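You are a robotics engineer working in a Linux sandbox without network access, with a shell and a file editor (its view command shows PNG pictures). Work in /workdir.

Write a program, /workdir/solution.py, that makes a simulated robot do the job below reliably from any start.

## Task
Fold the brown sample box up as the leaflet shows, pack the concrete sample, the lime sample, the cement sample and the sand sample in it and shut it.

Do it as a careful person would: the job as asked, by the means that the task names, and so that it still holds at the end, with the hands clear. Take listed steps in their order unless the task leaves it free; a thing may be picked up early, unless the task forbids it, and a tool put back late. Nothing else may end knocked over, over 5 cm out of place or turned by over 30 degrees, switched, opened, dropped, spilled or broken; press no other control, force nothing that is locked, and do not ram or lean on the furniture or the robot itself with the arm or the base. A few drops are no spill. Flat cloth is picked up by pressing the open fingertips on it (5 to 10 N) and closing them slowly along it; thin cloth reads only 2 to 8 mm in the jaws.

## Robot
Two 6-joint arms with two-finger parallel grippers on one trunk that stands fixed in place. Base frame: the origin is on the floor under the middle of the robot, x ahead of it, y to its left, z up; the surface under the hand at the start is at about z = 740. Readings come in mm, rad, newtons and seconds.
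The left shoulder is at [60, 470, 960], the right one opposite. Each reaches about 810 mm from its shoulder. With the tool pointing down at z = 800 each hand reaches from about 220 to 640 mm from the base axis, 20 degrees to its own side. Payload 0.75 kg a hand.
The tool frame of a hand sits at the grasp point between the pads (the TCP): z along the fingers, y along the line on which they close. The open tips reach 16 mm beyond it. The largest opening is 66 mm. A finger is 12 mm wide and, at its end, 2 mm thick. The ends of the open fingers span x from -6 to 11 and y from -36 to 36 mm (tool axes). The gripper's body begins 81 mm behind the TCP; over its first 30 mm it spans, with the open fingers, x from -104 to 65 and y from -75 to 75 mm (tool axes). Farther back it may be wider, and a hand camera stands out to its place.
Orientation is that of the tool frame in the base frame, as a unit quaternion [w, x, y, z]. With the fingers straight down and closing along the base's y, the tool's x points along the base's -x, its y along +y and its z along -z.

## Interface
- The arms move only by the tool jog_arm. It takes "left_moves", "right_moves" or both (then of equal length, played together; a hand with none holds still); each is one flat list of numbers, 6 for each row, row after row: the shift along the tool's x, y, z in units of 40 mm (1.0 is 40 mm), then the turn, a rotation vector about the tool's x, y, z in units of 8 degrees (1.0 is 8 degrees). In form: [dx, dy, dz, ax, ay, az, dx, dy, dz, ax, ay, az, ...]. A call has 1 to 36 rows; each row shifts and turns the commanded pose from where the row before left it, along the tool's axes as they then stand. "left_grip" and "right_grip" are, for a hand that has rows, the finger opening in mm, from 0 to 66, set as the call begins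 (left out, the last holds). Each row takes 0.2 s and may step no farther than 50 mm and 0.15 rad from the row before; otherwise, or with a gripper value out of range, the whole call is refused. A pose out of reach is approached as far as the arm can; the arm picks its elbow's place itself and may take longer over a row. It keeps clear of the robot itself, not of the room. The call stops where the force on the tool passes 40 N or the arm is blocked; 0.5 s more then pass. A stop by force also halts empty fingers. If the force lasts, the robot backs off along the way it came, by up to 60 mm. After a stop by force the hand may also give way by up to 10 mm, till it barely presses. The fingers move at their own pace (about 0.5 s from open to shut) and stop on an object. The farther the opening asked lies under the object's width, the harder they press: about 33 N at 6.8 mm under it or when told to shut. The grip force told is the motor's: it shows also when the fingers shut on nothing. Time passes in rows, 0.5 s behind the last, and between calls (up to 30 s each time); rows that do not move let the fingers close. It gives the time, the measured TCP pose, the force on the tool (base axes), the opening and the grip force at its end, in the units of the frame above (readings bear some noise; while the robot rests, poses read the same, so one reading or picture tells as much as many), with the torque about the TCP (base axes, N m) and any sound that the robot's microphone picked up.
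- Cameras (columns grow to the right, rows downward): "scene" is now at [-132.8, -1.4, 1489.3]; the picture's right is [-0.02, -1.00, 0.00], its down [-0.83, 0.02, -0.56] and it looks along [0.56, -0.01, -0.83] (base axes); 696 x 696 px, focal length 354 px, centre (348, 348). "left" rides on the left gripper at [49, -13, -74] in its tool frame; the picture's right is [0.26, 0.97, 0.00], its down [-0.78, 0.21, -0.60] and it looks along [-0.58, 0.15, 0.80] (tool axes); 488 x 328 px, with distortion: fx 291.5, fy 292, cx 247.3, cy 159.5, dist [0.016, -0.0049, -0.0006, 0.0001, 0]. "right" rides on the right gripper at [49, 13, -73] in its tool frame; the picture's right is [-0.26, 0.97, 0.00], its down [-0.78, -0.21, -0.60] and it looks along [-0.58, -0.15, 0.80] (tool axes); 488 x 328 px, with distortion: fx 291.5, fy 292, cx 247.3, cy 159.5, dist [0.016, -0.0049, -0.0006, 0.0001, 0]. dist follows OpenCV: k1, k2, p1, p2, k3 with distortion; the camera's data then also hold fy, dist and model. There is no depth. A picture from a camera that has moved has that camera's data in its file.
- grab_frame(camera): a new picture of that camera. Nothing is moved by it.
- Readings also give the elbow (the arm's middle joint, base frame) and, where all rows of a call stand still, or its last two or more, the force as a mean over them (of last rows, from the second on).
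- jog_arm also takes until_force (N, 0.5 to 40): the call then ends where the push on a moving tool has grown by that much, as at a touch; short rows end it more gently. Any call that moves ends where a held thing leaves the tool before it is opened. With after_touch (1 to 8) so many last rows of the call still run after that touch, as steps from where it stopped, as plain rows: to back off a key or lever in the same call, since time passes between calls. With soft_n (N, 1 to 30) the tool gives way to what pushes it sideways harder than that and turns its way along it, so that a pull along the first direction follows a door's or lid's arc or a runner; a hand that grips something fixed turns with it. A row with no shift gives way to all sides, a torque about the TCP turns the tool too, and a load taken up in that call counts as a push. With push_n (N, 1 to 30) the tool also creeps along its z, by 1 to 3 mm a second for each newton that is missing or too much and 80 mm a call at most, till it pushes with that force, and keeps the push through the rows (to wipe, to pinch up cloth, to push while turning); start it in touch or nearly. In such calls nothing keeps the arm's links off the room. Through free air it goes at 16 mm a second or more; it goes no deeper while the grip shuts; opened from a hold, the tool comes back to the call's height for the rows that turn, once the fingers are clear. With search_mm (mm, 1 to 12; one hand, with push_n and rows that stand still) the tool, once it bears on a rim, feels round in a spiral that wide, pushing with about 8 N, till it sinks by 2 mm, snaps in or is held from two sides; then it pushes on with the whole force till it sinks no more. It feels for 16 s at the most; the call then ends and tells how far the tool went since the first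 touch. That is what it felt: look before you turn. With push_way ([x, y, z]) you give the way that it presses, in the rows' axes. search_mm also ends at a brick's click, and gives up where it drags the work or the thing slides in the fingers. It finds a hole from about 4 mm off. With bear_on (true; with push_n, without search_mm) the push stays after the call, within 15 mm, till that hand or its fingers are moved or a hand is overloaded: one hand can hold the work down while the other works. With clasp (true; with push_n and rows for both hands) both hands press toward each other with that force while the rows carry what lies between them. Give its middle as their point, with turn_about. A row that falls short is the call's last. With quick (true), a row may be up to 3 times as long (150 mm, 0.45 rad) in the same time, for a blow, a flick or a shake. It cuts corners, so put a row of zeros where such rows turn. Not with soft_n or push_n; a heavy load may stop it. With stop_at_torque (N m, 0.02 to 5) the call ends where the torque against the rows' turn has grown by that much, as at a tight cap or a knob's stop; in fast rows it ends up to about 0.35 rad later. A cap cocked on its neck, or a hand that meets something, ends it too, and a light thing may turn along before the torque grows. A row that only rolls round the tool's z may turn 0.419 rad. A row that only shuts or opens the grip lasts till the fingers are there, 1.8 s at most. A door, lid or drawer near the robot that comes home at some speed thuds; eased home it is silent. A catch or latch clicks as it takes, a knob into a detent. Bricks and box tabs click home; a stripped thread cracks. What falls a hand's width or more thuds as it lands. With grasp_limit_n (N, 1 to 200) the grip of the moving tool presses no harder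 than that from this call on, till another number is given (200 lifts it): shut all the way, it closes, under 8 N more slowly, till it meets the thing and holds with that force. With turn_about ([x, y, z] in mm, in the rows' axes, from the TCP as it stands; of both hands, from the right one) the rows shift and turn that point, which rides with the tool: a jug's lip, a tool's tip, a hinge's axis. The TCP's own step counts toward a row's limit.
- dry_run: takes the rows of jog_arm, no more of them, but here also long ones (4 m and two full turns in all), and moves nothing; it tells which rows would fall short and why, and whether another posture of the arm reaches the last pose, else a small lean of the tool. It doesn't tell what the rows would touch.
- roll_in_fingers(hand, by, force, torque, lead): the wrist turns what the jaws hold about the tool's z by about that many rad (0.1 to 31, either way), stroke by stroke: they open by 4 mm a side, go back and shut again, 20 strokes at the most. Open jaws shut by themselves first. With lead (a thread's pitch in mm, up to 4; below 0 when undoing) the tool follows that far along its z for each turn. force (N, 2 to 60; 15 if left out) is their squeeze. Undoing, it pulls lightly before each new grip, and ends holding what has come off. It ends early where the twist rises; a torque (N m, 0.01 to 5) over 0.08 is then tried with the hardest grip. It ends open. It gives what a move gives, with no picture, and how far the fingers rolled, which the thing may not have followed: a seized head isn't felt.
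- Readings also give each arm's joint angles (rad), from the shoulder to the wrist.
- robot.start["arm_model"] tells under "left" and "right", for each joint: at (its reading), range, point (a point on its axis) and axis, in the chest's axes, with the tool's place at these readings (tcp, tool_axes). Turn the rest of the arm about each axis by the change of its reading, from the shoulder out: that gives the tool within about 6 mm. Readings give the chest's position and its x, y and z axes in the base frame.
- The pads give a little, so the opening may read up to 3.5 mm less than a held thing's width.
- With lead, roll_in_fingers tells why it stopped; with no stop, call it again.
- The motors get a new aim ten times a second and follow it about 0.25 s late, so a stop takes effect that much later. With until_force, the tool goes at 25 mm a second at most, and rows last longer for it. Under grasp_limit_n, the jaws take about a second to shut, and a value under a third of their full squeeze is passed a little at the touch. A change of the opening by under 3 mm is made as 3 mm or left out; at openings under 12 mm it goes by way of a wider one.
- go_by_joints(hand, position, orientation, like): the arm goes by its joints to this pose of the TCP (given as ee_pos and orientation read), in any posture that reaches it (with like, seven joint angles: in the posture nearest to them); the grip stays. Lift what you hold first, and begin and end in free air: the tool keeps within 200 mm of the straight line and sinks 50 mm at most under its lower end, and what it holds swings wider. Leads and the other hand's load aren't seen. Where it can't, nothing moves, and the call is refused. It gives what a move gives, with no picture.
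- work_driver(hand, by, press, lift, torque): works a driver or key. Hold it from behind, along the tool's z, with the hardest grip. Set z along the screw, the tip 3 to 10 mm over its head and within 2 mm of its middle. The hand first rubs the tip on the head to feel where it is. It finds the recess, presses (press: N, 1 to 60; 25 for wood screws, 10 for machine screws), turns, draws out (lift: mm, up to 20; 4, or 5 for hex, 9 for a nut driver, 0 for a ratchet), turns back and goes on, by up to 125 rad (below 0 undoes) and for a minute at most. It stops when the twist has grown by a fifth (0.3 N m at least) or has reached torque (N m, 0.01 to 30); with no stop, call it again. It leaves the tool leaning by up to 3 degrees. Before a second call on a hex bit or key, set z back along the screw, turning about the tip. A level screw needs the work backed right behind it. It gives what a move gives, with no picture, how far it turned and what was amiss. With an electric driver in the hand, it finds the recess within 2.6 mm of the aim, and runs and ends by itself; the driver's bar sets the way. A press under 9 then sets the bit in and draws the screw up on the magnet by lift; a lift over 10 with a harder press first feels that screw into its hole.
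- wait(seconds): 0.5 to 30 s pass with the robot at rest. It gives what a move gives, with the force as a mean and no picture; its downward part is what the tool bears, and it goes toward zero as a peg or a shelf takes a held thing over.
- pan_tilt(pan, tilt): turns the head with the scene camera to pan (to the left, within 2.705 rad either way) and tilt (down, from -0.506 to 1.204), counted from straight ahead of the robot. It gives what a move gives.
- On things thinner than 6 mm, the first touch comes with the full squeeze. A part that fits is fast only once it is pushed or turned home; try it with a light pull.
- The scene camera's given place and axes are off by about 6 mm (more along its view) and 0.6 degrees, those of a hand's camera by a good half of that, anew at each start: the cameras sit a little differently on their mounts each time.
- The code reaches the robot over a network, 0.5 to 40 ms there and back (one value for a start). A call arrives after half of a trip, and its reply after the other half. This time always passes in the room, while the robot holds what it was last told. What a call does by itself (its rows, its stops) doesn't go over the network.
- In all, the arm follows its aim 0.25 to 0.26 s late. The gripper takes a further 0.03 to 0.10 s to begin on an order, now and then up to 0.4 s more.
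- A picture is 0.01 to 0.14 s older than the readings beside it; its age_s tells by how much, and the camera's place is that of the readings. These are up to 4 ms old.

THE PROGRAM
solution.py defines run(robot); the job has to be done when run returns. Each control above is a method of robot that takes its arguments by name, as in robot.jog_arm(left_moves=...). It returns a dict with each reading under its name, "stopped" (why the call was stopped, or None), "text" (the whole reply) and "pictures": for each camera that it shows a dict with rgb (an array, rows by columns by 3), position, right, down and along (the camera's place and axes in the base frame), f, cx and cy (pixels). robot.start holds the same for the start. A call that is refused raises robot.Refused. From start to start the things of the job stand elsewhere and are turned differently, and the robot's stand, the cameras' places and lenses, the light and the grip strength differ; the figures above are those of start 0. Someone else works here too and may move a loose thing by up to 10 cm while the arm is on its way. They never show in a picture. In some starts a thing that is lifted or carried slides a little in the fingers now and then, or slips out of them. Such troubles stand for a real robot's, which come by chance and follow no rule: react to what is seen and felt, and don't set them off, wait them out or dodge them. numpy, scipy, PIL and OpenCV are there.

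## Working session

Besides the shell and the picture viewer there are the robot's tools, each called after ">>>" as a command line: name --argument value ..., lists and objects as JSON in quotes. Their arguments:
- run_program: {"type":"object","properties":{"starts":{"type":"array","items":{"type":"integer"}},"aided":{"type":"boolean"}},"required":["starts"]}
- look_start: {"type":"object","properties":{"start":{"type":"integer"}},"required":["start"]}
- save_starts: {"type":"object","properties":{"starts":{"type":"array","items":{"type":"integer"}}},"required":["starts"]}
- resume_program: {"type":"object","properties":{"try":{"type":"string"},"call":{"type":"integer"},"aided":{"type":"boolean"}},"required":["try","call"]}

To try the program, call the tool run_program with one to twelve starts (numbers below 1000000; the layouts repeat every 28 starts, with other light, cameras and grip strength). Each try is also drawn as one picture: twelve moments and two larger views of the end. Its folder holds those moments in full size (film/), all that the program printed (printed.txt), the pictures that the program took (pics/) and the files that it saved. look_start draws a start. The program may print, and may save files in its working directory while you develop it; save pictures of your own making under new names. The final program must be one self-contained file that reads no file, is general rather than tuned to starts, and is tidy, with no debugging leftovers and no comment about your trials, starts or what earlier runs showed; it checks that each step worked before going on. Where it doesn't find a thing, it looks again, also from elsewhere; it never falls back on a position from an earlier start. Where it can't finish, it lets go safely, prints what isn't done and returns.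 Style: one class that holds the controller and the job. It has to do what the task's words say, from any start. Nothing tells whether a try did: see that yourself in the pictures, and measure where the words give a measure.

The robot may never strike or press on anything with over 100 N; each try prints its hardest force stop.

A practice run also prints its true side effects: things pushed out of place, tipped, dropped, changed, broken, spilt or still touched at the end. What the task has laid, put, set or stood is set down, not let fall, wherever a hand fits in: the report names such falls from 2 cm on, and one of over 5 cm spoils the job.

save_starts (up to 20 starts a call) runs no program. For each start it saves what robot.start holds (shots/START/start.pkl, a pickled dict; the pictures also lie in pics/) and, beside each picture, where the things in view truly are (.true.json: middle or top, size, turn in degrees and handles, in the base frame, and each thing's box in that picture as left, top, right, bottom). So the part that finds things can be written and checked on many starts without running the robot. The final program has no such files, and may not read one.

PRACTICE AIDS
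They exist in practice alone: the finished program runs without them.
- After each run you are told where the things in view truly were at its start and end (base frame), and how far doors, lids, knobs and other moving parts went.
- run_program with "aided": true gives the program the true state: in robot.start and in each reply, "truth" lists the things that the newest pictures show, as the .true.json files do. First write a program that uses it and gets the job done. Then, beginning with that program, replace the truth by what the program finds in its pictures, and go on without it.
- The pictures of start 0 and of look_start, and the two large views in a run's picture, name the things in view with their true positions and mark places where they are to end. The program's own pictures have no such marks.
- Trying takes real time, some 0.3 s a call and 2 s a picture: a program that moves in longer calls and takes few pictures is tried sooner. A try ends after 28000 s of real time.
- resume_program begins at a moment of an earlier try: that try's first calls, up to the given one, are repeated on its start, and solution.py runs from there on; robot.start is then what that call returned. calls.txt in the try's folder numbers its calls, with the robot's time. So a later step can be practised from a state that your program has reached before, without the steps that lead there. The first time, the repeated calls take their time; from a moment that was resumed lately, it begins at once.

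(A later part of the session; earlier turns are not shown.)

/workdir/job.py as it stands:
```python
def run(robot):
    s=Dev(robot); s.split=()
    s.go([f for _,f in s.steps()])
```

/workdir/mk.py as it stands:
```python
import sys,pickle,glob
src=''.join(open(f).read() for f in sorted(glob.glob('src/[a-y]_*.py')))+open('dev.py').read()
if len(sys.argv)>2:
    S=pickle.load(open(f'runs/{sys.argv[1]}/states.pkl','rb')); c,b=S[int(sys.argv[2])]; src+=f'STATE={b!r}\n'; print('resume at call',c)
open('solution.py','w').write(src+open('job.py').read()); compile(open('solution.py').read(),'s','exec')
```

```bash
cd /workdir; wc -l src/*.py dev.py job.py mk.py; cat src/a_head.py src/b_ctrl.py
```

```text
  237 src/a_head.py
  275 src/b_ctrl.py
  144 src/c_sight.py
  160 src/d_find.py
  208 src/e_tools.py
  168 src/f_carry.py
  218 src/g_fold.py
  118 src/h_shut.py
   75 src/x_run.py
   82 dev.py
    3 job.py
    5 mk.py
 1693 total
"""Fold the brown sample box as its leaflet shows, pack the four samples in it and shut it.

Lengths are in mm and forces in N; angles of the job are in degrees, those of the joints in rad.
The box frame has its origin on the table under the middle of the box's floor: v points to the
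lid, u along the front wall and z up.
"""
import re
from contextlib import suppress
from functools import partial

import cv2
import numpy as np
from scipy import ndimage
from scipy.optimize import least_squares
from scipy.spatial.transform import Rotation

U, V, UP = np.eye(3)
ZERO = np.zeros(3)
TABLE = 740.0

# The arms: geometry, and how the soft joints answer to a load.
HANDS = ('left', 'right')
SIDE = {'left': 1, 'right': -1}
SHOULDER = {'left': np.array([60., 470., 960.]), 'right': np.array([60., -470., 960.])}
UPPER_ARM, FOREARM, WRIST_TO_TCP = np.array([59.55, 0., 300.]), 300.0, 199.8
JOINT_LOW = np.array([-3.054, -1.815, 0.035, -3.054, -1.833, -3.054])
JOINT_HIGH = np.array([3.054, 1.222, 3.107, 3.054, 2.199, 3.054])
JOINT_STIFFNESS = np.array([43, 265, 227, 10.4, 37, 10.4])
JOINT_LAG = np.array([1.5, 11.5, 8, 4, 5, 4]) * 1e-3
JOINT_SAG = np.array([0, -2, 0, 0, -1.5, 0]) * 1e-3
REACH = 585.0
PLATFORM_EDGE, PLATFORM_TOP = 175.0, 833.0
TIP = np.array([2.5, 0., 16.])
OPEN = 66.0

# How far the readings may be off: six joint zeros, the arm's foot, a camera's place and turn.
ARM_SPREAD = np.array([.015, .008, .008, .045, .025, .045, 4, 4, 2])
CAMERA_SPREAD = {'left': np.array([2.5, 2.5, 3, .007, .007, .007]),
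                 'right': np.array([2.5, 2.5, 3, .007, .007, .007]),
                 'scene': np.array([6, 6, 10, .011, .011, .011])}

CARD = 2.9


def blank_panels():
    """The blank's panels: name -> (parent, point on the hinge, way out from it, convex outlines)."""
    def band(near, far, half_near, half_far):
        return [(-half_near, near), (half_near, near), (half_far, far), (-half_far, far)]

    tabs = [[(s * 35, -162.7), (s * 70, -162.7), (s * 69, -165), (s * 36, -165)] for s in (1, -1)]
    panels = {
        'floor': (None, (0, 0), (0, 1), [band(-71.6, 71.7, 92, 92)]),
        'front wall': ('floor', (0, -71.6), (0, -1), [band(-71.6, -114.5, 92.5, 92.5)]),
        'wall top': ('front wall', (0, -114.5), (0, -1), [band(-114.5, -121.2, 89.5, 89.5)]),
        'inner wall': ('wall top', (0, -121.2), (0, -1), [band(-121.2, -162.7, 89.5, 87), *tabs]),
        'back wall': ('floor', (0, 71.7), (0, 1), [band(71.7, 114.8, 92.3, 92.3)]),
        'lid': ('back wall', (0, 114.8), (0, 1), [band(114.8, 247.8, 87.5, 87.5)]),
        'flap': ('lid', (0, 247.8), (0, 1), [band(247.8, 282, 82.5, 71.7)])}
    for s in (1, -1):
        for name, parent, hinge, way, outline in (
                ('side', 'floor', (91.5, 0), (1, 0),
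                 [(91.5, -68.2), (135.5, -68.2), (135.5, 68.2), (91.5, 68.2)]),
                ('back ear', ('side', s), (0, 68.2), (0, 1),
                 [(95.3, 68.2), (134, 68.2), (134, 100), (124, 117.3), (95.3, 117.3)]),
                ('front ear', ('side', s), (0, -68.2), (0, -1),
                 [(95.3, -68.2), (134.5, -68.2), (134.5, -104), (123, -124), (95.3, -124)]),
                ('wing', 'lid', (87, 0), (1, 0),
                 [(87, 239), (123.5, 227.3), (123.5, 157.7), (113, 139), (98, 124), (87, 120.7)])):
            mirror = np.array([s, 1])
            panels[name, s] = (parent, hinge * mirror, way * mirror, [outline * mirror])
    return panels


def slab_faces(outline):
    """Outward normals and offsets of the faces of a piece of card with this convex outline."""
    corners = np.array(outline, float)
    edges = np.roll(corners, -1, 0) - corners
    normals = np.c_[edges[:, 1], -edges[:, 0]] / np.hypot(*edges.T)[:, None]
    normals *= np.sign(((corners - corners.mean(0)) * normals).sum(1))[:, None]
    return (np.vstack([np.c_[normals, np.zeros(len(corners))], UP, -UP]),
            np.r_[(corners * normals).sum(1), CARD, 0])


def rim_points(outlines):
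    """Points along the upper and lower edges of a panel, and the way of the edge at each."""
    rows = []
    for outline in outlines:
        corners = np.array(outline, float)
        for a, b in zip(corners, np.roll(corners, -1, 0)):
            length = np.linalg.norm(b - a)
            for t in np.linspace(3, length - 3, int(length // 5)) if length > 9 else []:
                rows += [[*(a + (b - a) * t / length), z, *(b - a) / length, 0] for z in (0, CARD)]
    return np.array(rows)


PANELS = blank_panels()
FRONT = ['front wall', 'wall top', 'inner wall']
SLABS = [(i, *slab_faces(o)) for i, panel in enumerate(PANELS.values()) for o in panel[3]]
RIM = np.vstack([rim_points(panel[3]) for panel in PANELS.values()])
RIM_PANEL = np.concatenate([[i] * len(rim_points(p[3])) for i, p in enumerate(PANELS.values())])


def unit(vector):
    return np.asarray(vector, float) / np.linalg.norm(vector)


def spin(vector):
    """The rotation matrix of a rotation vector."""
    return cv2.Rodrigues(np.array(vector, float))[0]


def turn(axis, degrees):
    return spin(unit(axis) * np.radians(degrees))


def turn_between(start, end):
    """The rotation vector, in the start's axes, that leads from one orientation to another."""
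    return Rotation.from_matrix(start.T @ end).as_rotvec()


def cos_sin(degrees):
    return np.array([np.cos(np.radians(degrees)), np.sin(np.radians(degrees))])


def wrap(degrees):
    return (degrees + 180) % 360 - 180


def leaning(towards, lean, outwards=None, tilt=0):
    """Tool axes that point down with the camera on the side of `towards`; the hand's top leans
    that way by `lean` and then towards `outwards`, along which the fingers close, by `tilt`."""
    axes = turn(np.cross(UP, towards), lean) @ np.column_stack([towards, np.cross(towards, UP), -UP])
    return turn(np.cross(UP, outwards), tilt) @ axes if tilt else axes


def arm_links(hand, q):
    """The TCP's place and axes at these joint angles, and each joint's point and axis."""
    shoulder = SHOULDER[hand]
    waist = spin(UP * q[0])
    elbow = shoulder + waist @ spin(V * q[1]) @ UPPER_ARM
    forearm = waist @ spin(V * (q[1] + q[2]))
    wrist = elbow + forearm[:, 2] * FOREARM
    rolled = forearm @ spin(UP * q[3])
    axes = rolled @ spin(V * q[4]) @ spin(UP * q[5])
    points = np.array([shoulder, shoulder, elbow, wrist, wrist, wrist])
    joint_axes = np.array([UP, waist[:, 1], waist[:, 1], forearm[:, 2], rolled[:, 1], axes[:, 2]])
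    return wrist + axes[:, 2] * WRIST_TO_TCP, axes, points, joint_axes


def arm_joints(hand, tcp, axes):
    """The joint angles for a pose of the TCP, or None if it is out of reach."""
    wrist = tcp - WRIST_TO_TCP * axes[:, 2] - SHOULDER[hand]
    upper, crank = np.linalg.norm(UPPER_ARM), np.arctan2(UPPER_ARM[0], UPPER_ARM[2])
    cosine = (wrist @ wrist - upper ** 2 - FOREARM ** 2) / (2 * upper * FOREARM)
    if abs(cosine) > 1:
        return None
    bend = np.arccos(cosine)
    waist = np.arctan2(wrist[1], wrist[0])
    pitch = (np.arctan2(np.hypot(*wrist[:2]), wrist[2]) - crank
             - np.arctan2(FOREARM * np.sin(bend), upper + FOREARM * cosine))
    m = (spin(UP * waist) @ spin(V * (pitch + bend + crank))).T @ axes
    return np.array([waist, pitch, bend + crank, np.arctan2(m[1, 2], m[0, 2]),
                     np.arccos(np.clip(m[2, 2], -1, 1)), np.arctan2(m[2, 1], -m[2, 0])])


def panel_frames(pose, folds):
    """For a box at pose (x, y, yaw) with these fold angles: each panel's turn and shift, which
    lead from the flat blank's coordinates to the base frame."""
    frames = {None: (turn(UP, pose[2]), np.array([pose[0], pose[1], TABLE]))}
    for name, (parent, hinge, way, _) in PANELS.items():
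        axes, origin = frames[parent]
        if folds.get(name):
            fold, point = turn([way[1], -way[0], 0], folds[name]), np.array([*hinge, CARD / 2])
            axes, origin = axes @ fold, origin + axes @ (point - fold @ point)
        frames[name] = axes, origin
    return tuple(np.array([frames[name][k] for name in PANELS]) for k in (0, 1))


def on_panels(frames, panels, points):
    """Where points of the flat blank, each on its panel, lie in the base frame."""
    return np.einsum('nij,nj->ni', frames[0][panels], points) + frames[1][panels]


def project(view, points):
    """The pixels at which a view shows these points; far outside for those behind it."""
    seen = (points - view['eye']) @ view['axes']
    return seen[..., :2] / np.maximum(seen[..., 2:], 1) * view['focal'] + view['centre']


def rays(view, pixels):
    flat = (pixels - view['centre']) / view['focal']
    return np.concatenate([flat, np.ones_like(flat[..., :1])], -1) @ view['axes'].T


def on_level(view, pixels, height):
    """The points at this height over the table that a view shows at these pixels."""
    ways = rays(view, np.asarray(pixels, float))
    return view['eye'] + ways * (TABLE + height - view['eye'][2]) / np.minimum(ways[..., 2:], -1e-6)


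def shows_card(view, frames, pixels):
    """Whether the box, folded as the frames say, covers each of these pixels."""
    ways, covered = rays(view, pixels), np.zeros(len(pixels), bool)
    for panel, normals, offsets in SLABS:
        normals = normals @ frames[0][panel].T
        room = offsets - normals @ (view['eye'] - frames[1][panel])
        rate = normals @ ways.T + 1e-12
        depth = room[:, None] / rate
        covered |= np.where(rate < 0, depth, 0).max(0) < np.where(rate > 0, depth, np.inf).min(0)
    return covered


def sample(image, pixels):
    """An image's values at these pixels; NaN outside of it."""
    grid = np.clip(pixels, -9, 9999).astype(np.float32).reshape(-1, pixels.shape[-2], 2)
    values = cv2.remap(image, grid, None, cv2.INTER_LINEAR, borderMode=cv2.BORDER_CONSTANT,
                       borderValue=(np.nan,) * 3)
    return values.reshape(pixels.shape[:-1] + image.shape[2:])


def table_grid(xs, ys, height=0):
    x, y = np.meshgrid(xs, ys, indexing='ij')
    return np.stack([x, y, np.full(x.shape, TABLE + height)], -1)


LEAFLET_SLOPE = 0.5

JAR_RADIUS, JAR_HEIGHT, JAR_LID = 23.5, 32.0, 13.0
BLOCK = np.array([70., 40., 28.])
CARRY_HEIGHT = 62
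CONCRETE = 'concrete sample'
# The jars are told apart by their lids: how much of each lid's colour a pixel has.
LID_COLOURS = {
    'lime sample': lambda red, green, blue: np.log(red / green) / .65 - .25,
    'cement sample': lambda red, green, blue: np.log(green / np.maximum(red, blue)) / .35,
    'sand sample': lambda red, green, blue: np.log(np.minimum(green, red) / blue) / .5 - .45}
SAMPLES = (CONCRETE, *LID_COLOURS)


def corner_cloud(low, high):
    """Points over the surface of a block."""
    ticks = [np.linspace(a, b, int(np.ceil((b - a) / 12)) + 1) for a, b in zip(low, high)]
    grid = np.stack(np.meshgrid(*ticks, indexing='ij'), -1).reshape(-1, 3)
    return grid[((grid == low) | (grid == high)).any(1)]


# The gripper's rail, wrist, camera and spare mount, in tool axes.
HAND_BODY = {hand: np.vstack([corner_cloud(*block) for block in (
    ((-22, -75, -111), (28, 75, -81)), ((-25, -32, -200), (25, 32, -111)),
    ((28, -13 * s - 18, -111), (66, -13 * s + 18, -68)), ((-108, -23, -140), (-25, 23, -92)))])
    for hand, s in SIDE.items()}
# The room that a carried sample takes up around the aimed point.
LOAD = corner_cloud((-36, -36, -19), (36, 36, 13))


def finger_cloud(width):
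    """Points on the tapering fingers at this opening, in tool axes."""
    back = np.arange(0, 98, 8.)
    swell = np.minimum(back, 73) * .34
    return np.vstack([np.c_[2.5 + x * (5.5 + swell), y * (width / 2 + (2 + swell) * outer), 16 - back]
                      for x in (-1, 0, 1) for y in (-1, 1) for outer in (0, 1)])


class BoxPacker:
    """The controller of the two arms, the sight, and the job."""

    def __init__(self, robot):
        self.robot = robot
        self.reading = robot.start
        self.clicks = 0
        self.in_step = True
        self.arm_error = {hand: np.zeros(9) for hand in HANDS}
        self.camera_error = {camera: np.zeros(6) for camera in CAMERA_SPREAD}
        self.table_colour = {}
        self.mount = {}
        self.commanded, self.aimed, self.joints, self.lag, self.trim = {}, {}, {}, {}, {}
        for hand in HANDS:
            tcp, axes = self.read_pose(hand)
            picture = robot.start['pictures'][hand]
            self.mount[hand] = (axes.T @ (picture['position'] - tcp), axes.T @ self.axes_of(picture))
            self.take_command(hand, tcp, axes)
        self.box = np.zeros(3)
        self.folds = {}
        self.folding = []
        self.front_hand, self.lid_hand = HANDS
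        self.holding_down = self.in_hand = None
        self.samples = {}
        self.leaflet = None
        self.table_edge = 0.0

    # ---------------------------------------------------------------- the arms

    def read_pose(self, hand):
        w, x, y, z = self.reading[hand + '_orientation']
        return np.array(self.reading[hand + '_ee_pos'], float), Rotation.from_quat([x, y, z, w]).as_matrix()

    def read_joints(self, hand):
        angles, s = self.reading[hand + '_joint angles'], -SIDE[hand]
        return np.array([s * angles[0], angles[1], angles[3], s * angles[4], angles[5], s * angles[6]])

    def true_pose(self, hand, q=None, error=None):
        """Where the TCP truly is at these readings of the joints."""
        error = self.arm_error[hand] if error is None else error
        tcp, axes = arm_links(hand, (self.read_joints(hand) if q is None else q) + error[:6])[:2]
        return tcp + error[6:], axes

    def take_command(self, hand, tcp, axes):
        """Note the pose that the robot now holds as its command for this hand."""
        self.commanded[hand] = tcp, axes
        self.joints[hand] = self.read_joints(hand)
        self.aimed[hand] = (*self.true_pose(hand), ZERO, ZERO)
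        self.lag[hand], self.trim[hand] = np.zeros(6), np.zeros(6)

    def joints_for(self, hand, aim):
        """The readings at which the hand meets an aim: (point, tool axes, that point in the tool
        frame, force to exert there). None if the arm cannot get there."""
        point, axes, offset, _ = aim
        q = arm_joints(hand, point - axes @ offset - self.arm_error[hand][6:], axes)
        if q is None:
            return None
        q = q - self.arm_error[hand][:6]
        return q if (q > JOINT_LOW).all() and (q < JOINT_HIGH).all() else None

    def stretch(self, hand, aim):
        """How far the wrist is from the shoulder at an aim."""
        point, axes, offset, _ = aim
        wrist = point - axes @ (offset + UP * WRIST_TO_TCP)
        return np.linalg.norm(wrist - self.arm_error[hand][6:] - SHOULDER[hand])

    def command_for(self, hand, aim):
        """The pose to command so that the soft joints come to rest at the aim, with its force."""
        q = self.joints_for(hand, aim)
        if q is None:
            raise RuntimeError(f'the {hand} hand cannot reach {aim[0].round()}')
        q = q + self.trim[hand]
        self.lag[hand] = np.clip(self.lag[hand] + 4 * (q - self.joints[hand]), -JOINT_LAG, JOINT_LAG)
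        self.joints[hand] = q
        tcp, axes, points, joint_axes = arm_links(hand, q)
        torque = np.cross(joint_axes, tcp + axes @ aim[2] - points) @ aim[3] / 1000
        q = q + torque / JOINT_STIFFNESS + self.lag[hand] + JOINT_SAG
        return arm_links(hand, np.clip(q, JOINT_LOW + .005, JOINT_HIGH - .005))[:2]

    def note(self, reply):
        self.reading = {**self.reading, **reply}
        self.clicks += sum(line.count('click') for line in reply['text'].split('\n') if 'heard' in line)

    def move(self, paths, grip=None, step=30, rows=1, force_step=3, **options):
        """Lead each hand through its aims, all in step, by at most `step` mm a row."""
        paths = {hand: path if isinstance(path, list) else [path] for hand, path in paths.items()}
        goals = []
        for leg in range(max(map(len, paths.values()))):
            count, legs = rows, {}
            for hand, path in paths.items():
                point, axes, offset, force = aim = path[min(leg, len(path) - 1)]
                point0, axes0, offset0, force0 = self.aimed[hand]
                point0, twist = point0 + axes0 @ (offset - offset0), turn_between(axes0, axes)
                legs[hand] = point0, point - point0, axes0, twist, offset, force0, force - force0
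                self.aimed[hand] = aim
                count = max(count, np.linalg.norm(point - point0) / step, np.linalg.norm(twist) / .14,
                            np.linalg.norm(force - force0) / force_step)
            for t in np.linspace(0, 1, int(np.ceil(count - 1e-6)) + 1)[1:]:
                goals.append({
                    hand: self.command_for(hand, (point + shift * t, axes @ spin(twist * t), offset, force + rise * t))
                    for hand, (point, shift, axes, twist, offset, force, rise) in legs.items()})
        options.update({hand + '_grip': float(width) for hand, width in (grip or {}).items()})
        self.jog(goals, options)

    def rows_to(self, goals):
        """The rows of one call that lead through the first of these goals (a pose for each hand),
        and the number of the row at which each is reached."""
        rows, ends = {hand: [] for hand in goals[0]}, [0]
        for goal in goals:
            legs = {hand: (tcp - self.commanded[hand][0], turn_between(self.commanded[hand][1], axes))
                    for hand, (tcp, axes) in goal.items()}
            count = 1 + int(max(max(np.linalg.norm(shift) / 49, np.linalg.norm(twist) / .148)
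                                for shift, twist in legs.values()))
            if ends[-1] + count > 36:
                break
            for hand, (shift, twist) in legs.items():
                for i in range(count):
                    axes = self.commanded[hand][1] @ spin(twist * i / count)
                    rows[hand] += (np.r_[axes.T @ shift / 40, np.degrees(twist) / 8] / count).tolist()
            ends.append(ends[-1] + count)
            self.commanded.update(goal)
        return {hand + '_moves': moves for hand, moves in rows.items()}, ends[1:]

    def jog(self, goals, options):
        """Command these goals, one a row. Card that springs from the fingers is no reason to give up."""
        repeats = 3
        while goals:
            moves, ends = self.rows_to(goals)
            self.note(self.robot.jog_arm(**moves, **options))
            if stop := self.reading['stopped']:
                self.in_step, repeats = False, repeats - 1
                if self.in_hand or 'left the tool' not in stop or not repeats:
                    for hand in HANDS:
                        self.take_command(hand, *self.read_pose(hand))
                    raise RuntimeError(stop)
                goals = [{**self.commanded, **goal} for goal in goals]
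                self.commanded = {hand: self.read_pose(hand) for hand in HANDS}
                ends = [end for end in ends if end < int(re.search(r'\d+', stop).group())]
            goals = goals[len(ends):]

    def make_up(self, hand):
        """From now on, add to the hand's commands most of what its readings differ from the aim."""
        miss = self.joints_for(hand, self.aimed[hand]) - self.read_joints(hand)
        self.trim[hand] = self.trim[hand] + .8 * miss * (abs(miss) > .0012)

    def settle(self, *hands):
        """In free air: bring the hands exactly to their aims."""
        for _ in range(2):
            for hand in hands:
                self.make_up(hand)
            self.move({hand: self.aimed[hand] for hand in hands})

    def lead(self, hand, aims, step=6):
        """Lead a hand through aims against a springy load, making up for its miss at each."""
        for aim in aims:
            self.make_up(hand)
            self.move({hand: aim}, step=step)

    def wait(self, seconds):
        self.note(self.robot.wait(seconds=seconds))

    @staticmethod
    def above(aim, height=110):
        """An aim lifted to this height if it is lower, and without its force."""
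        point, axes, offset, _ = aim
        return np.array([*point[:2], max(point[2], TABLE + height)]), axes, offset, ZERO

    @staticmethod
    def backed(aim, distance, aside=0):
        """An aim drawn back along the fingers, and shifted towards the camera's side."""
        return aim[0] + aim[1] @ [aside, 0, -distance], *aim[1:]

    def way_between(self, hand, start, end):
        """Aims along which the joints turn evenly from one aim to another, with no dip between."""
        ends = [self.joints_for(hand, aim) for aim in (start, end)]
        if ends[0] is None or ends[1] is None:
            raise RuntimeError(f'the {hand} hand cannot reach {end[0].round()}')
        way, low, change = [], (start[0] + start[1] @ (end[2] - start[2]))[2], abs(ends[1] - ends[0])
        count = max(change.max() / .12, np.linalg.norm(turn_between(start[1], end[1])) / .11, change[:3].max() / .07)
        for t in np.linspace(0, 1, int(count) + 2)[1:]:
            tcp, axes = self.true_pose(hand, ends[0] + (ends[1] - ends[0]) * t)
            way.append(self.above((tcp + axes @ end[2], axes, end[2], ZERO), low + (end[0][2] - low) * t - TABLE))
        return way

    def route(self, hand, aims, height):
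        """The way from where the hand is to over these aims, at this height or as the box demands."""
        way = [self.above(self.aimed[hand], height)]
        for aim in aims:
            way += self.way_between(hand, way[-1], self.above(aim, height))
        return list(map(self.above, way, ndimage.maximum_filter1d([self.clear_height(hand, aim) for aim in way], 3)))

    def travel(self, aims, grip=None, height=110):
        """Lift the hands and take them over their aims."""
        self.trim.update({hand: np.zeros(6) for hand in aims})
        self.move({hand: self.route(hand, [aim], height) for hand, aim in aims.items()}, grip, step=45)

    def clear_height(self, hand, aim):
        """The height to which an aim has to be lifted for the hand and its load to be over the box."""
        cloud = np.vstack([self.hand_cloud(hand, aim), aim[0] + LOAD * (self.in_hand == hand)])
        top = on_panels(panel_frames(self.box, self.folds), RIM_PANEL, RIM[:, :3])[:, 2].max()
        rises = np.arange(0, top + 12 - cloud[:, 2].min(), 6)[::-1]
        return aim[0][2] - TABLE + next((rise + 6 for rise in rises if self.card_gap(cloud + rise * UP) < 10), 0)

    def park(self, *hands):
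        """Take the hands to their own sides, out of the scene camera's way."""
        rests = {hand: (np.array([310., SIDE[hand] * 500, 975.]), leaning(-U, 0), TIP, ZERO) for hand in hands}
        rests = {hand: aim for hand, aim in rests.items() if np.linalg.norm(aim[0] - self.aimed[hand][0]) > 40}
        if rests:
            self.travel(rests)
        if len(hands) == 2 and not self.in_step:
            self.get_in_step()

    def get_in_step(self):
        """A stop leaves the robot's command unknown by some millimetres: set it outright."""
        for hand in HANDS:
            tcp, axes = self.read_pose(hand)
            self.note(self.robot.go_by_joints(
                hand=hand, position=tcp.tolist(), like=self.reading[hand + '_joint angles'],
                orientation=np.roll(Rotation.from_matrix(axes).as_quat(), 1).tolist()))
            self.commanded[hand] = tcp, axes
        self.in_step = True

    @staticmethod
    def hand_cloud(hand, aim, width=OPEN):
        """Points over the hand's body and its fingers at an aim."""
        point, axes, offset, _ = aim
        return point + (np.vstack([HAND_BODY[hand], finger_cloud(width)]) - offset) @ axes.T

    def clearance(self, hand, aim, width=OPEN):
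        """The room that the hand has at an aim from the table, the platform and the leaflet."""
        cloud = self.hand_cloud(hand, aim, width)
        platform = np.hypot(np.maximum(cloud[:, 0] - PLATFORM_EDGE, 0),
                            np.maximum(cloud[:, 2] - PLATFORM_TOP, 0))
        table = cloud[:len(HAND_BODY[hand]), 2].min() - TABLE + 15
        return min(table, platform.min(), self.leaflet_gap(cloud).min())

    def card_gap(self, points):
        """How far these points keep from the box's card."""
        turns, shifts = panel_frames(self.box, self.folds)
        return min(((points - shifts[i]) @ (turns[i] @ normals.T) - offsets).max(1).min() for i, normals, offsets in SLABS)

    def leaflet_gap(self, points):
        """How far points are in front of the leaflet or beside it."""
        middle, along, half = self.leaflet
        away = points - middle
        ahead = away @ np.cross(UP, along) + LEAFLET_SLOPE * away[:, 2]
        beside = np.maximum(abs(away @ along) - half, 0)
        return np.hypot(np.maximum(ahead, 0), beside)
```

```bash
cd /workdir; cat src/e_tools.py
```

```text
    # ---------------------------------------------------------------- working on the box

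    def aim(self, point, axes, offset=TIP, force=ZERO):
        """An aim given in the box frame."""
        return self.at(*point), self.box_axes() @ axes, np.array(offset, float), self.box_axes() @ force

    def point_of(self, hand):
        """Where the tool's aimed point truly is."""
        tcp, axes = self.true_pose(hand)
        return tcp + axes @ self.aimed[hand][2]

    def own_side(self, hand):
        """The direction in the box frame that points to the hand's own side."""
        return -V if hand == self.front_hand else V

    def near_side(self):
        """The sign of u on the box's side that is nearer to the robot."""
        return -1 if abs(wrap(self.box[2])) < 90 else 1

    def least_lean(self, hand, aims_at, lean=0, reach=REACH):
        """The least lean, from this one on, at which the hand reaches all of aims_at(lean)."""
        while lean < 46 and max(self.stretch(hand, aim) for aim in aims_at(lean)) > reach:
            lean += 2
        return lean

    def come_down(self, hand, aim, width):
        """Go to an aim in free air from above."""
        self.travel({hand: aim}, {hand: width})
        if not self.holding_down:
            self.confirm_box()
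        self.move({hand: aim})
        self.settle(hand)

    def confirm_box(self, tolerance=4):
        """Make sure that the box still lies where it was last seen."""
        before = self.box.copy()
        if self.track([self.look('scene')]) < .6 or abs((self.box - before) * [1, 1, 2]).max() > tolerance:
            raise RuntimeError('the box has moved')

    def hold_down(self, hand, u, v, lean, force=18):
        """Keep the box in place with the shut fingertips of one hand."""
        def press(lean, z=CARD, force=0):
            return self.aim((u, v, z), leaning(towards, lean), (8, 0, 16), -UP * force)

        for inwards in np.arange(0, 1, .1):
            towards = unit(self.own_side(hand) + U * self.near_side() * inwards)
            if self.stretch(hand, press(44)) < REACH - 20:
                break
        lean = self.least_lean(hand, lambda lean: [press(lean)], lean, REACH - 20)
        self.bear_down(hand, press(lean, CARD, force))

    def bear_down(self, hand, aim, width=0):
        """Set the fingertips down on an aim, and keep the box in place with its force."""
        self.park(*(set(HANDS) - {hand}))
        self.come_down(hand, (aim[0] + 17 * UP, *aim[1:3], ZERO), width)
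        self.move({hand: [(aim[0] + UP, *aim[1:3], ZERO), aim]}, step=8)
        self.holding_down = hand, aim
        self.confirm_box(8)

    def finger(self, hand, v, z, width, tilt, push=0., lift=0.):
        """An aim on the box's middle line for a hand whose fingers close along v, with its top tilted to its
        own side. It is for the point between the tips that lies `width` / 2 towards that side."""
        outwards = self.own_side(hand)
        axes = leaning(U * self.near_side(), 0, outwards, tilt)
        return self.aim((0, v, z), axes, (2.5, width / 2 * np.sign(axes[:, 1] @ outwards), 16), UP * lift - outwards * push)

    def braced(self, force):
        """The holding hand's aim, with this force in the box frame besides its press."""
        hand, (point, axes, offset, press) = self.holding_down
        return {hand: (point, axes, offset, press + self.box_axes() @ force)}

    def lift_off(self, *hands):
        """Ease off sideways first, so that nothing is flung or dragged, then lift the hands."""
        paths = {}
        for hand in hands:
            point, axes, offset, force = self.aimed[hand]
            rest = np.r_[self.point_of(hand)[:2], point[2]], axes, offset
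            paths[hand] = [(*rest, force * UP), (*rest, ZERO), self.above((*rest, ZERO), point[2] - TABLE + 25)]
        self.move(paths, step=15)
        if self.holding_down and self.holding_down[0] in hands:
            self.holding_down = None

    def clear_view(self):
        """Let go of the box, park both hands and take a scene picture."""
        if self.holding_down:
            self.lift_off(self.holding_down[0])
        self.park(*HANDS)
        return self.look('scene')

    def inspect(self, hand, u, v, bearing=None, elevation=56, distance=250):
        """A picture of a place on the box from a hand's camera, by default from the hand's own side."""
        bearing = self.box[2] + (90 * self.own_side(hand)[1] if bearing is None else bearing)
        for lower in range(0, 31, 3):
            aim = self.viewing_aim(hand, self.at(u, v, 20), bearing, elevation - lower, distance + 5 * lower)
            if self.stretch(hand, aim) < REACH:
                break
        self.travel({hand: aim}, {hand: OPEN}, height=min(aim[0][2] - TABLE, 110))
        self.wait(.5)
        return self.look(hand)

    def disagreement(self, views, options):
        """For each option (box pose, folds): the area in mm2 on which it is at odds with the views."""
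        wrong = np.zeros(len(options))
        frames = [panel_frames(*option) for option in options]
        for view in views:
            points = np.vstack([on_panels(frame, RIM_PANEL[::4], RIM[::4, :3]) for frame in frames])
            size = np.array(view['card'].shape[::-1])
            low, high = (np.clip(bound(project(view, points), 0), 0, size - 1).astype(int) for bound in (np.min, np.max))
            stride = 1 if view['camera'] == 'scene' else 3
            pixels = np.mgrid[low[0]:high[0]:stride, low[1]:high[1]:stride].reshape(2, -1).T
            card = np.clip(view['card'][pixels[:, 1], pixels[:, 0]] * 1.3 - .15, 0, 1)
            pixels, card = pixels[np.isfinite(card)], card[np.isfinite(card)]
            area = (stride * np.linalg.norm(self.at(0, 0, 0) - view['eye']) / view['focal'][0]) ** 2
            wrong += [abs(shows_card(view, frame, pixels) - card).sum() * area for frame in frames]
        return wrong

    def measure(self, views, *names):
        """Find the angles of these folds, which may be far from what is expected of them."""
        for name in names:
            angles = np.r_[self.folds.get(name, 0), np.arange(0, 121, 15)]
            wrong = self.disagreement(views, [(self.box, {**self.folds, name: angle}) for angle in angles])
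            self.folds[name] = angles[np.argmin(wrong + 2 * abs(angles - angles[0]))]
        return self.track(views, names)

    def locate_box(self, view, least=.5):
        """Find the box anew, also if it has been pushed away."""
        if self.track([view], shift=6) > .8:
            return
        if not any(angle > 20 for angle in self.folds.values()):
            share = self.find_blank(view)
        else:
            for span, twist in ((80, 24), (40, 12), (20, 6), (10, 3)):
                poses = [self.box + np.multiply(step, [span, span, twist]) for step in np.array([*np.ndindex(3, 3, 3)]) - 1]
                self.box = poses[self.disagreement([view], [(pose, self.folds) for pose in poses]).argmin()]
            share = self.track([view], shift=10, radii=(20, 12, 6, 3))
        if share < least:
            raise RuntimeError('the box is not where it can be made out')

    def working_pose(self, edge):
        """Where the box should lie for work on a card's edge this far beyond its middle line: the least
        and the greatest x, and y and yaw. A near edge lies well on the table, or well over its rim."""
        yaw = 0 if self.near_side() < 0 else 180
        y = 65 * SIDE[self.front_hand]
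        needed = np.array([[u, y + v * cos_sin(yaw)[0], TABLE + z] for v in (-150, 0, 150, 280)
                           for u, z in ((150, 0), (208, 80))]) - (0 if edge > 0 else 30 * U)
        high = next((x for x in range(440, 300, -4) if self.leaflet_gap(needed + x * U).min() > 12), 300)
        low = max(394, self.table_edge + 90)
        if edge < 0 and self.table_edge - edge > 406:
            high = min(high, self.table_edge - edge - 12)
            low = min(low, high - 12)
        elif edge < 0:
            low = max(low, self.table_edge - edge + 14)
        if low + 12 > high:
            low, high = (high - 12, high) if edge > 0 else (low, low + 12)
        return low, high, y, yaw

    def bring_box(self, edge=0):
        """Slide the box to where the next fold has room."""
        for _ in range(6):
            self.locate_box(self.clear_view())
            low, high, y, yaw = self.working_pose(edge)
            if low - 2 <= self.box[0] <= high + 2 and abs(self.box[1] - y) < 18 and abs(wrap(self.box[2] - yaw)) < 4.5:
                if not self.clear_space(self.box):
                    return
                continue
            goal = np.array([low + 6, y, self.box[2] + wrap(yaw - self.box[2])])
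            if not self.clear_space(goal):
                self.slide_box(goal)
        raise RuntimeError('the box does not stay where it is put')

    def slide_box(self, goal, press=6., friction=.5):
        """Slide the box to a pose with one hand on its floor and one on its lid."""
        start, end = self.box.copy(), goal
        spots = {self.front_hand: -10 * V, self.lid_hand: 190 * V}

        def touch(hand, pose, z=CARD, force=ZERO):
            def leaned(lean):
                return point, turn(np.cross(UP, SHOULDER[hand] - point), lean) @ upright, TIP, force

            axes = turn(UP, pose[2])
            point = np.array([*pose[:2], TABLE + z]) + axes @ spots[hand]
            upright = leaning(axes @ U * self.near_side(), 0)
            return leaned(self.least_lean(hand, lambda lean: [leaned(lean)], 10, REACH - 25))

        def both(pose, z=CARD + 1, force=0.):
            return {hand: touch(hand, pose, z, -UP * force) for hand in HANDS}

        def drag(hand):
            pull = unit(touch(hand, end)[0] - touch(hand, start)[0] + 1e-6) * friction
            return [touch(hand, start + (end - start) * t, CARD + 1, (pull - UP) * press) for t in np.linspace(0, 1, 6)]

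        self.travel(both(start), dict.fromkeys(HANDS, 0))
        self.confirm_box(8)
        self.move(both(start, 20))
        self.settle(*HANDS)
        self.move(both(start), step=8)
        self.move(both(start, force=press))
        for _ in range(5):
            self.move({hand: drag(hand) for hand in HANDS}, step=8)
            self.box = goal.copy()
            self.locate_box(self.look('scene'), .3)
            miss = goal - self.box
            miss[2] = wrap(miss[2])
            if (abs(miss) < (5, 10, 2.5)).all() or (abs(miss) > (40, 40, 18)).any():
                break
            start, end = end, end + .8 * miss
        self.lift_off(*HANDS)
```

```bash
cd /workdir; cat src/g_fold.py
```

```text
    # ---------------------------------------------------------------- folding

    def raise_panel(self, hand, name, hinge, outwards, width, top, dwell, push=6.5, opening=OPEN, lean=0):
        """Get one open finger under a panel, lifting it by its edge first if it lies flat, and bend
        it over to `top` degrees for `dwell` seconds, so that it springs back to the angle wanted."""
        hinge, radius, now = np.array([*hinge, 0.]), width - 13, self.folds.get(name, 0)
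        towards = np.cross(UP, outwards)
        towards *= np.sign(towards @ self.box_axes().T @ (SHOULDER[hand] - self.at(*hinge)))

        def finger(out, z, pull=0., lift=0., tilt=12, lean=None):
            lean = leaned if lean is None else lean
            axes = leaning(towards, lean, outwards, tilt)
            offset = (2.5 + min(5.5, .55 * lean), opening / 2 * np.sign(axes[:, 1] @ outwards), 16)
            return self.aim(hinge + outwards * out + UP * z, axes, offset, UP * lift - outwards * pull)

        def under(angle, share):
            (c, s), force = cos_sin(angle), share * 300 * np.radians(.45 * angle + 7) / radius
            return finger(radius * c + 2 * s, radius * s - 2 * c + 1.5, force * s, force * c,
                          np.interp(angle, (60, 140), (12, 24)))

        def lift_edge(push):
            self.come_down(hand, finger(width + (48 if name == 'front wall' else 5), 12), opening)
            self.move({hand: [finger(width + 5, -1), finger(width + 5, -1, 0, -4)]}, step=6)
            self.move({hand: finger(width, -1, push, -2), **self.braced(outwards * (push - 3.5))}, step=2, force_step=2)
            lifts = [(c * width, s * width - 1, c * push + 2 * s, 2 * c - s * push)
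                     for c, s in map(cos_sin, range(5, 46, 5))]
            self.move({hand: [finger(*lift) for lift in lifts]}, step=3.5)
            self.move({hand: finger(width + 5, width * .45), **self.braced(ZERO)}, step=6)
            self.folds[name] = 15
            self.measure([self.look('scene'), self.look(hand)], name)
            return self.folds[name] >= 12

        leaned = self.least_lean(hand, lambda lean: [finger(width + 10, 0, lean=lean), finger(-radius, 10, lean=lean)], lean)
        if now >= 12:
            self.come_down(hand, finger(width * cos_sin(min(now, 90))[0] + 10, 12), opening)
        elif not any(lift_edge(push + more) for more in (0, 2, 4)):
            raise RuntimeError('the finger slips off the edge of the card')
        if now < 40:
            self.move({hand: [finger(width + 5, 0), finger(width - 3, 0, 1)]
                       + [under(angle, .5) for angle in (15, 30, 45)]}, step=5)
        angles = [*range(int(max(60, now)), int(min(top, 150)) - 5, 15)] + [min(top, 150)] * (3 if top < 150 else 1)
        self.lead(hand, [under(angle, .5) for angle in angles])
        if top > 150:
            self.move({hand: finger(-radius, 5, 0, -8, 24)}, step=4)
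        self.wait(dwell)
        self.trim[hand] = np.zeros(6)
        self.move({hand: [under(angle, 0) for angle in np.arange(top - 15, 59, -15)]
                   + [finger(width * .7 + 8, radius), finger(width * .7 + 8, 90)]}, step=12)

    def check_folds(self, hand, u, v, least, elevation=56):
        """Look at the folds being made, also with a hand's camera aimed at this place."""
        self.locate_box(scene := self.clear_view())
        self.measure([scene, self.inspect(hand, u, v, elevation=elevation)], *self.folding)
        if min(self.folds[name] for name in self.folding) < least:
            raise RuntimeError('the card has sprung back too far')

    def fold_side(self, far):
        """Raise the near (-1) or the far (1) side."""
        s = -far * self.near_side()
        name, = self.folding = [('side', s)]
        self.bring_box(far * 135.5)
        self.hold_down(self.lid_hand, -50 * s, 10, 38)
        self.raise_panel(self.front_hand, name, (91.5 * s, 0), U * s, 44, 144, 30)
        self.folds[name] = 83
        self.check_folds(self.front_hand, 40 * s, -20, 78)

    def fold_ear(self, hand, name):
        """Swing an ear of a side in with the open fingers, then pinch it against the side to crease it."""
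        along, outwards, gap = self.own_side(hand), U * name[1], 22 if hand == self.front_hand else 15

        def finger(out, ahead, width, tilt=0, z=12, lean=None):
            axes = leaning(along, leaned if lean is None else lean, outwards, tilt)
            return self.aim(outwards * (91.5 + out) + along * (68.2 + ahead) + UP * z, axes,
                            (2.5, width / 2 * np.sign(axes[:, 1] @ outwards), 16))

        def swung(angle, radius, width, tilt=0):
            c, s = cos_sin(angle)
            return finger(2 * c - radius * s, radius * c + 7 * s, width, tilt)

        leaned = self.least_lean(hand, lambda lean: [finger(22, 44, OPEN, 8, lean=lean), finger(-25, -30, -OPEN, lean=lean),
                                                     finger(4, -30, 15, lean=lean)], 22)
        self.come_down(hand, finger(24, 44, OPEN, 8), OPEN)
        self.move({hand: [swung(angle, 43, OPEN, 8) for angle in range(0, 81, 20)]}, step=8)
        self.move({hand: [finger(-42, 64, OPEN, 4), finger(-20, 64, -OPEN)]}, step=20)
        self.move({hand: [swung(angle, 41, -OPEN) for angle in (40, 60, 80, 100, 120, 135)]}, step=8)
        self.move({hand: finger(3 - gap, -27, -gap)}, {hand: gap}, step=12)
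        self.wait(3)
        self.move({hand: finger(-30, -24, -56)}, {hand: 56}, step=12)
        self.move({hand: [finger(-38, 12, -56), finger(-38, 20, -56, z=90)]}, step=20)
        self.folds[name] = 90

    def fold_ears(self, hand):
        """Fold the two ears on this hand's end of the box."""
        kind = 'front ear' if hand == self.front_hand else 'back ear'
        self.folding = [(kind, 1), (kind, -1)]
        self.bring_box()
        if hand == self.front_hand:
            self.hold_down(self.lid_hand, 0, 100, 38, 12)
        else:
            self.hold_down(self.front_hand, 0, -50, 40, 12)
        for name in self.folding:
            if self.folds.get(name, 0) < 60:
                self.fold_ear(hand, name)
        self.check_folds(hand, 0, 80 * self.own_side(hand)[1], 60)

    def crease_wall_top(self, push=6.5):
        """Push the front panels up by their edge until the wall top's crease gives, and bend that over."""
        hand, edge, finger = self.front_hand, -162.7, partial(self.finger, self.front_hand)
        self.come_down(hand, finger(edge - 5, 12, OPEN, 15), OPEN)
        self.move({hand: [finger(edge - 5, -1, OPEN, 15), finger(edge - 5, -1, OPEN, 15, 0, -4)]}, step=6)
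        self.move({hand: finger(edge, -1, OPEN, 15, push, -1), **self.braced(-V * push / 2)}, step=2, force_step=2)
        path = []
        for bend in range(2, 15, 2):
            out, z = sum(length * cos_sin(bend * share) for length, share in ((43, 1), (6.7, 1.85), (41.4, 2.6)))
            c, s = cos_sin(1.8 * bend)
            path.append(finger(-70 - out, z - 1, OPEN, 15, push * c + .7 * s, .7 * c - push * s))
        self.move({hand: path}, step=2, force_step=9)
        self.move({hand: [finger(-142, 35, OPEN, 15, 4), finger(-130, 40, OPEN, 15, 2.5)], **self.braced(-V)}, step=3)
        self.lead(hand, [finger(v, z, OPEN, 15, 2.5) for v, z in ((-125, 42), (-117, 43), (-111, 43), (-110, 43))], 3)
        self.trim[hand] = np.zeros(6)
        self.move({hand: [finger(-120, 40, OPEN, 15), finger(-150, 32, OPEN, 15), finger(-150, 70, OPEN, 15)],
                   **self.braced(ZERO)}, step=12)

    def roll_front(self):
        """Roll the inner wall over the ears with the inner finger while the outer one keeps the front
        wall upright, then pinch the double wall."""
        hand, finger = self.front_hand, partial(self.finger, self.front_hand)
        self.come_down(hand, finger(-112, 65, -54, 50), 54)
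        self.move({hand: [finger(v, z, -54, 50, push) for v, z, push in
                          ((-95, 65, 0), (-80, 66, 1), (-62, 66, 1.5), (-50, 66, 2.5))]}, step=5)
        for outer, inner in (((-74, 26), (-42, 65)), ((-74, 26), (-42, 65)), ((-73, 22), (-38, 54)),
                             ((-73, 18), (-37, 45)), ((-73, 15), (-37, 36)), ((-73, 12), (-39, 27)),
                             ((-73, 9), (-41, 16)), ((-73, 7), (-44, 7))):
            across = np.subtract(inner, outer)
            self.make_up(hand)
            self.move({hand: finger(*np.add(inner, outer) / 2, 0, np.degrees(np.arctan2(*across[::-1])), 2, -1)},
                      {hand: np.hypot(*across)}, step=4, rows=2)
        self.trim[hand] = np.zeros(6)
        for width in (25, 21, 17, 13, 9):
            self.move({hand: finger(width / 2 - 73, 11 - width / 6, 0, 0)}, {hand: width}, step=4, rows=2)
        for tilt in (0, 5, 0, 8, 0):
            self.move({hand: finger(-68.5, 10, 0, tilt)}, {hand: 0}, rows=4)
            if self.reading[hand + '_width'] < 10.5 and not tilt:
                break
        self.move({hand: finger(-68.5, 10, 0, 0, 0, -12)}, rows=2)
        for limit in (15, 8):
            self.move({hand: self.aimed[hand]}, {hand: 0}, rows=4, grasp_limit_n=limit)
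        self.move({hand: finger(-68.5, 10, 0, 0)}, {hand: 24}, rows=3, grasp_limit_n=200)
        self.move({hand: finger(-68.5, 80, 0, 0)}, step=15)

    def choose_shape(self, views, names, shapes):
        """Take up those angles of the named folds that agree best with the views."""
        shapes = [self.folds | dict(zip(names, angles)) for angles in shapes]
        self.folds = shapes[self.disagreement(views, [(self.box, shape) for shape in shapes]).argmin()]

    def see_front(self, views):
        """Find how far the front wall has got, starting from the shapes that it can take on its way."""
        self.choose_shape(views, FRONT, ((0, 0, 0), (0, 25, 0), (0, 48, 0), (0, 0, 45), (25, 0, 0), (25, 48, 0),
                                         (44, 0, 0), (44, 48, 0), (50, 48, 28), (50, 48, 55), (90, 90, 90)))
        self.track(views, [] if self.folds['inner wall'] == 90 else FRONT)

    def fold_front(self):
        """Raise the front wall and roll its top and the inner wall over the ears."""
        self.folding = FRONT
        self.bring_box()
        if self.folds.get('inner wall') == 90:
            return
        self.hold_down(self.lid_hand, 0, 55, 44)
        if self.folds.get('wall top', 0) < 15 and self.folds.get('front wall', 0) < 15:
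            self.crease_wall_top()
            self.see_front([self.look('scene')])
            if sum(self.folds[name] for name in FRONT) < 30:
                raise RuntimeError('the finger slips off the edge of the card')
        if self.folds['front wall'] < 35:
            self.raise_panel(self.front_hand, 'front wall', (0, -71.6), -V, 45, 78, 1)
            self.see_front([self.look('scene')])
            if self.folds['front wall'] < 25:
                raise RuntimeError('the front wall has not come up')
        self.roll_front()
        self.see_front([self.clear_view()])
        if self.folds['inner wall'] != 90:
            raise RuntimeError('the inner wall has sprung out')

    def click_front(self):
        """Press the top of the double wall, then over each of its tabs, until both have clicked into the floor."""
        hand = self.front_hand

        def press(u, z, force=0):
            return self.aim((u, -66, z), leaning(-V, 0), TIP, -UP * force)

        self.locate_box(self.clear_view())
        for u in (0, 40, -40):
            self.come_down(hand, press(u, 58), 40)
            self.move({hand: press(u, 47)}, step=5)
            for force in (5, 10, 15, 20):
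                self.move({hand: press(u, 46, force)}, rows=2)
            self.move({hand: [press(u, 47), press(u, 90)]})
            if self.clicks >= 2:
                return
        raise RuntimeError('the tabs have not clicked')

    def fold_wing(self, far):
        """Raise the lid's near (-1) or far (1) wing."""
        s = -far * self.near_side()
        name, = self.folding = [('wing', s)]
        self.bring_box(far * 123.5)
        self.hold_down(self.front_hand, -35 * s, 166, 44)
        self.raise_panel(self.lid_hand, name, (87 * s, 188), U * s, 36.5, 170, 1, 8.5)
        self.folds[name] = 90
        self.check_folds(self.lid_hand, 40 * s, 190, 80)

    def fold_flap(self):
        self.folding = ['flap']
        self.bring_box()
        self.hold_down(self.front_hand, -10 * self.near_side(), 185, 44)
        self.raise_panel(self.lid_hand, 'flap', (10 * self.near_side(), 247.8), V, 34.2, 105, 1, 12, 26, 14)
        self.folds['flap'] = 60
        self.check_folds(self.lid_hand, 0, 230, 45, 75)
```

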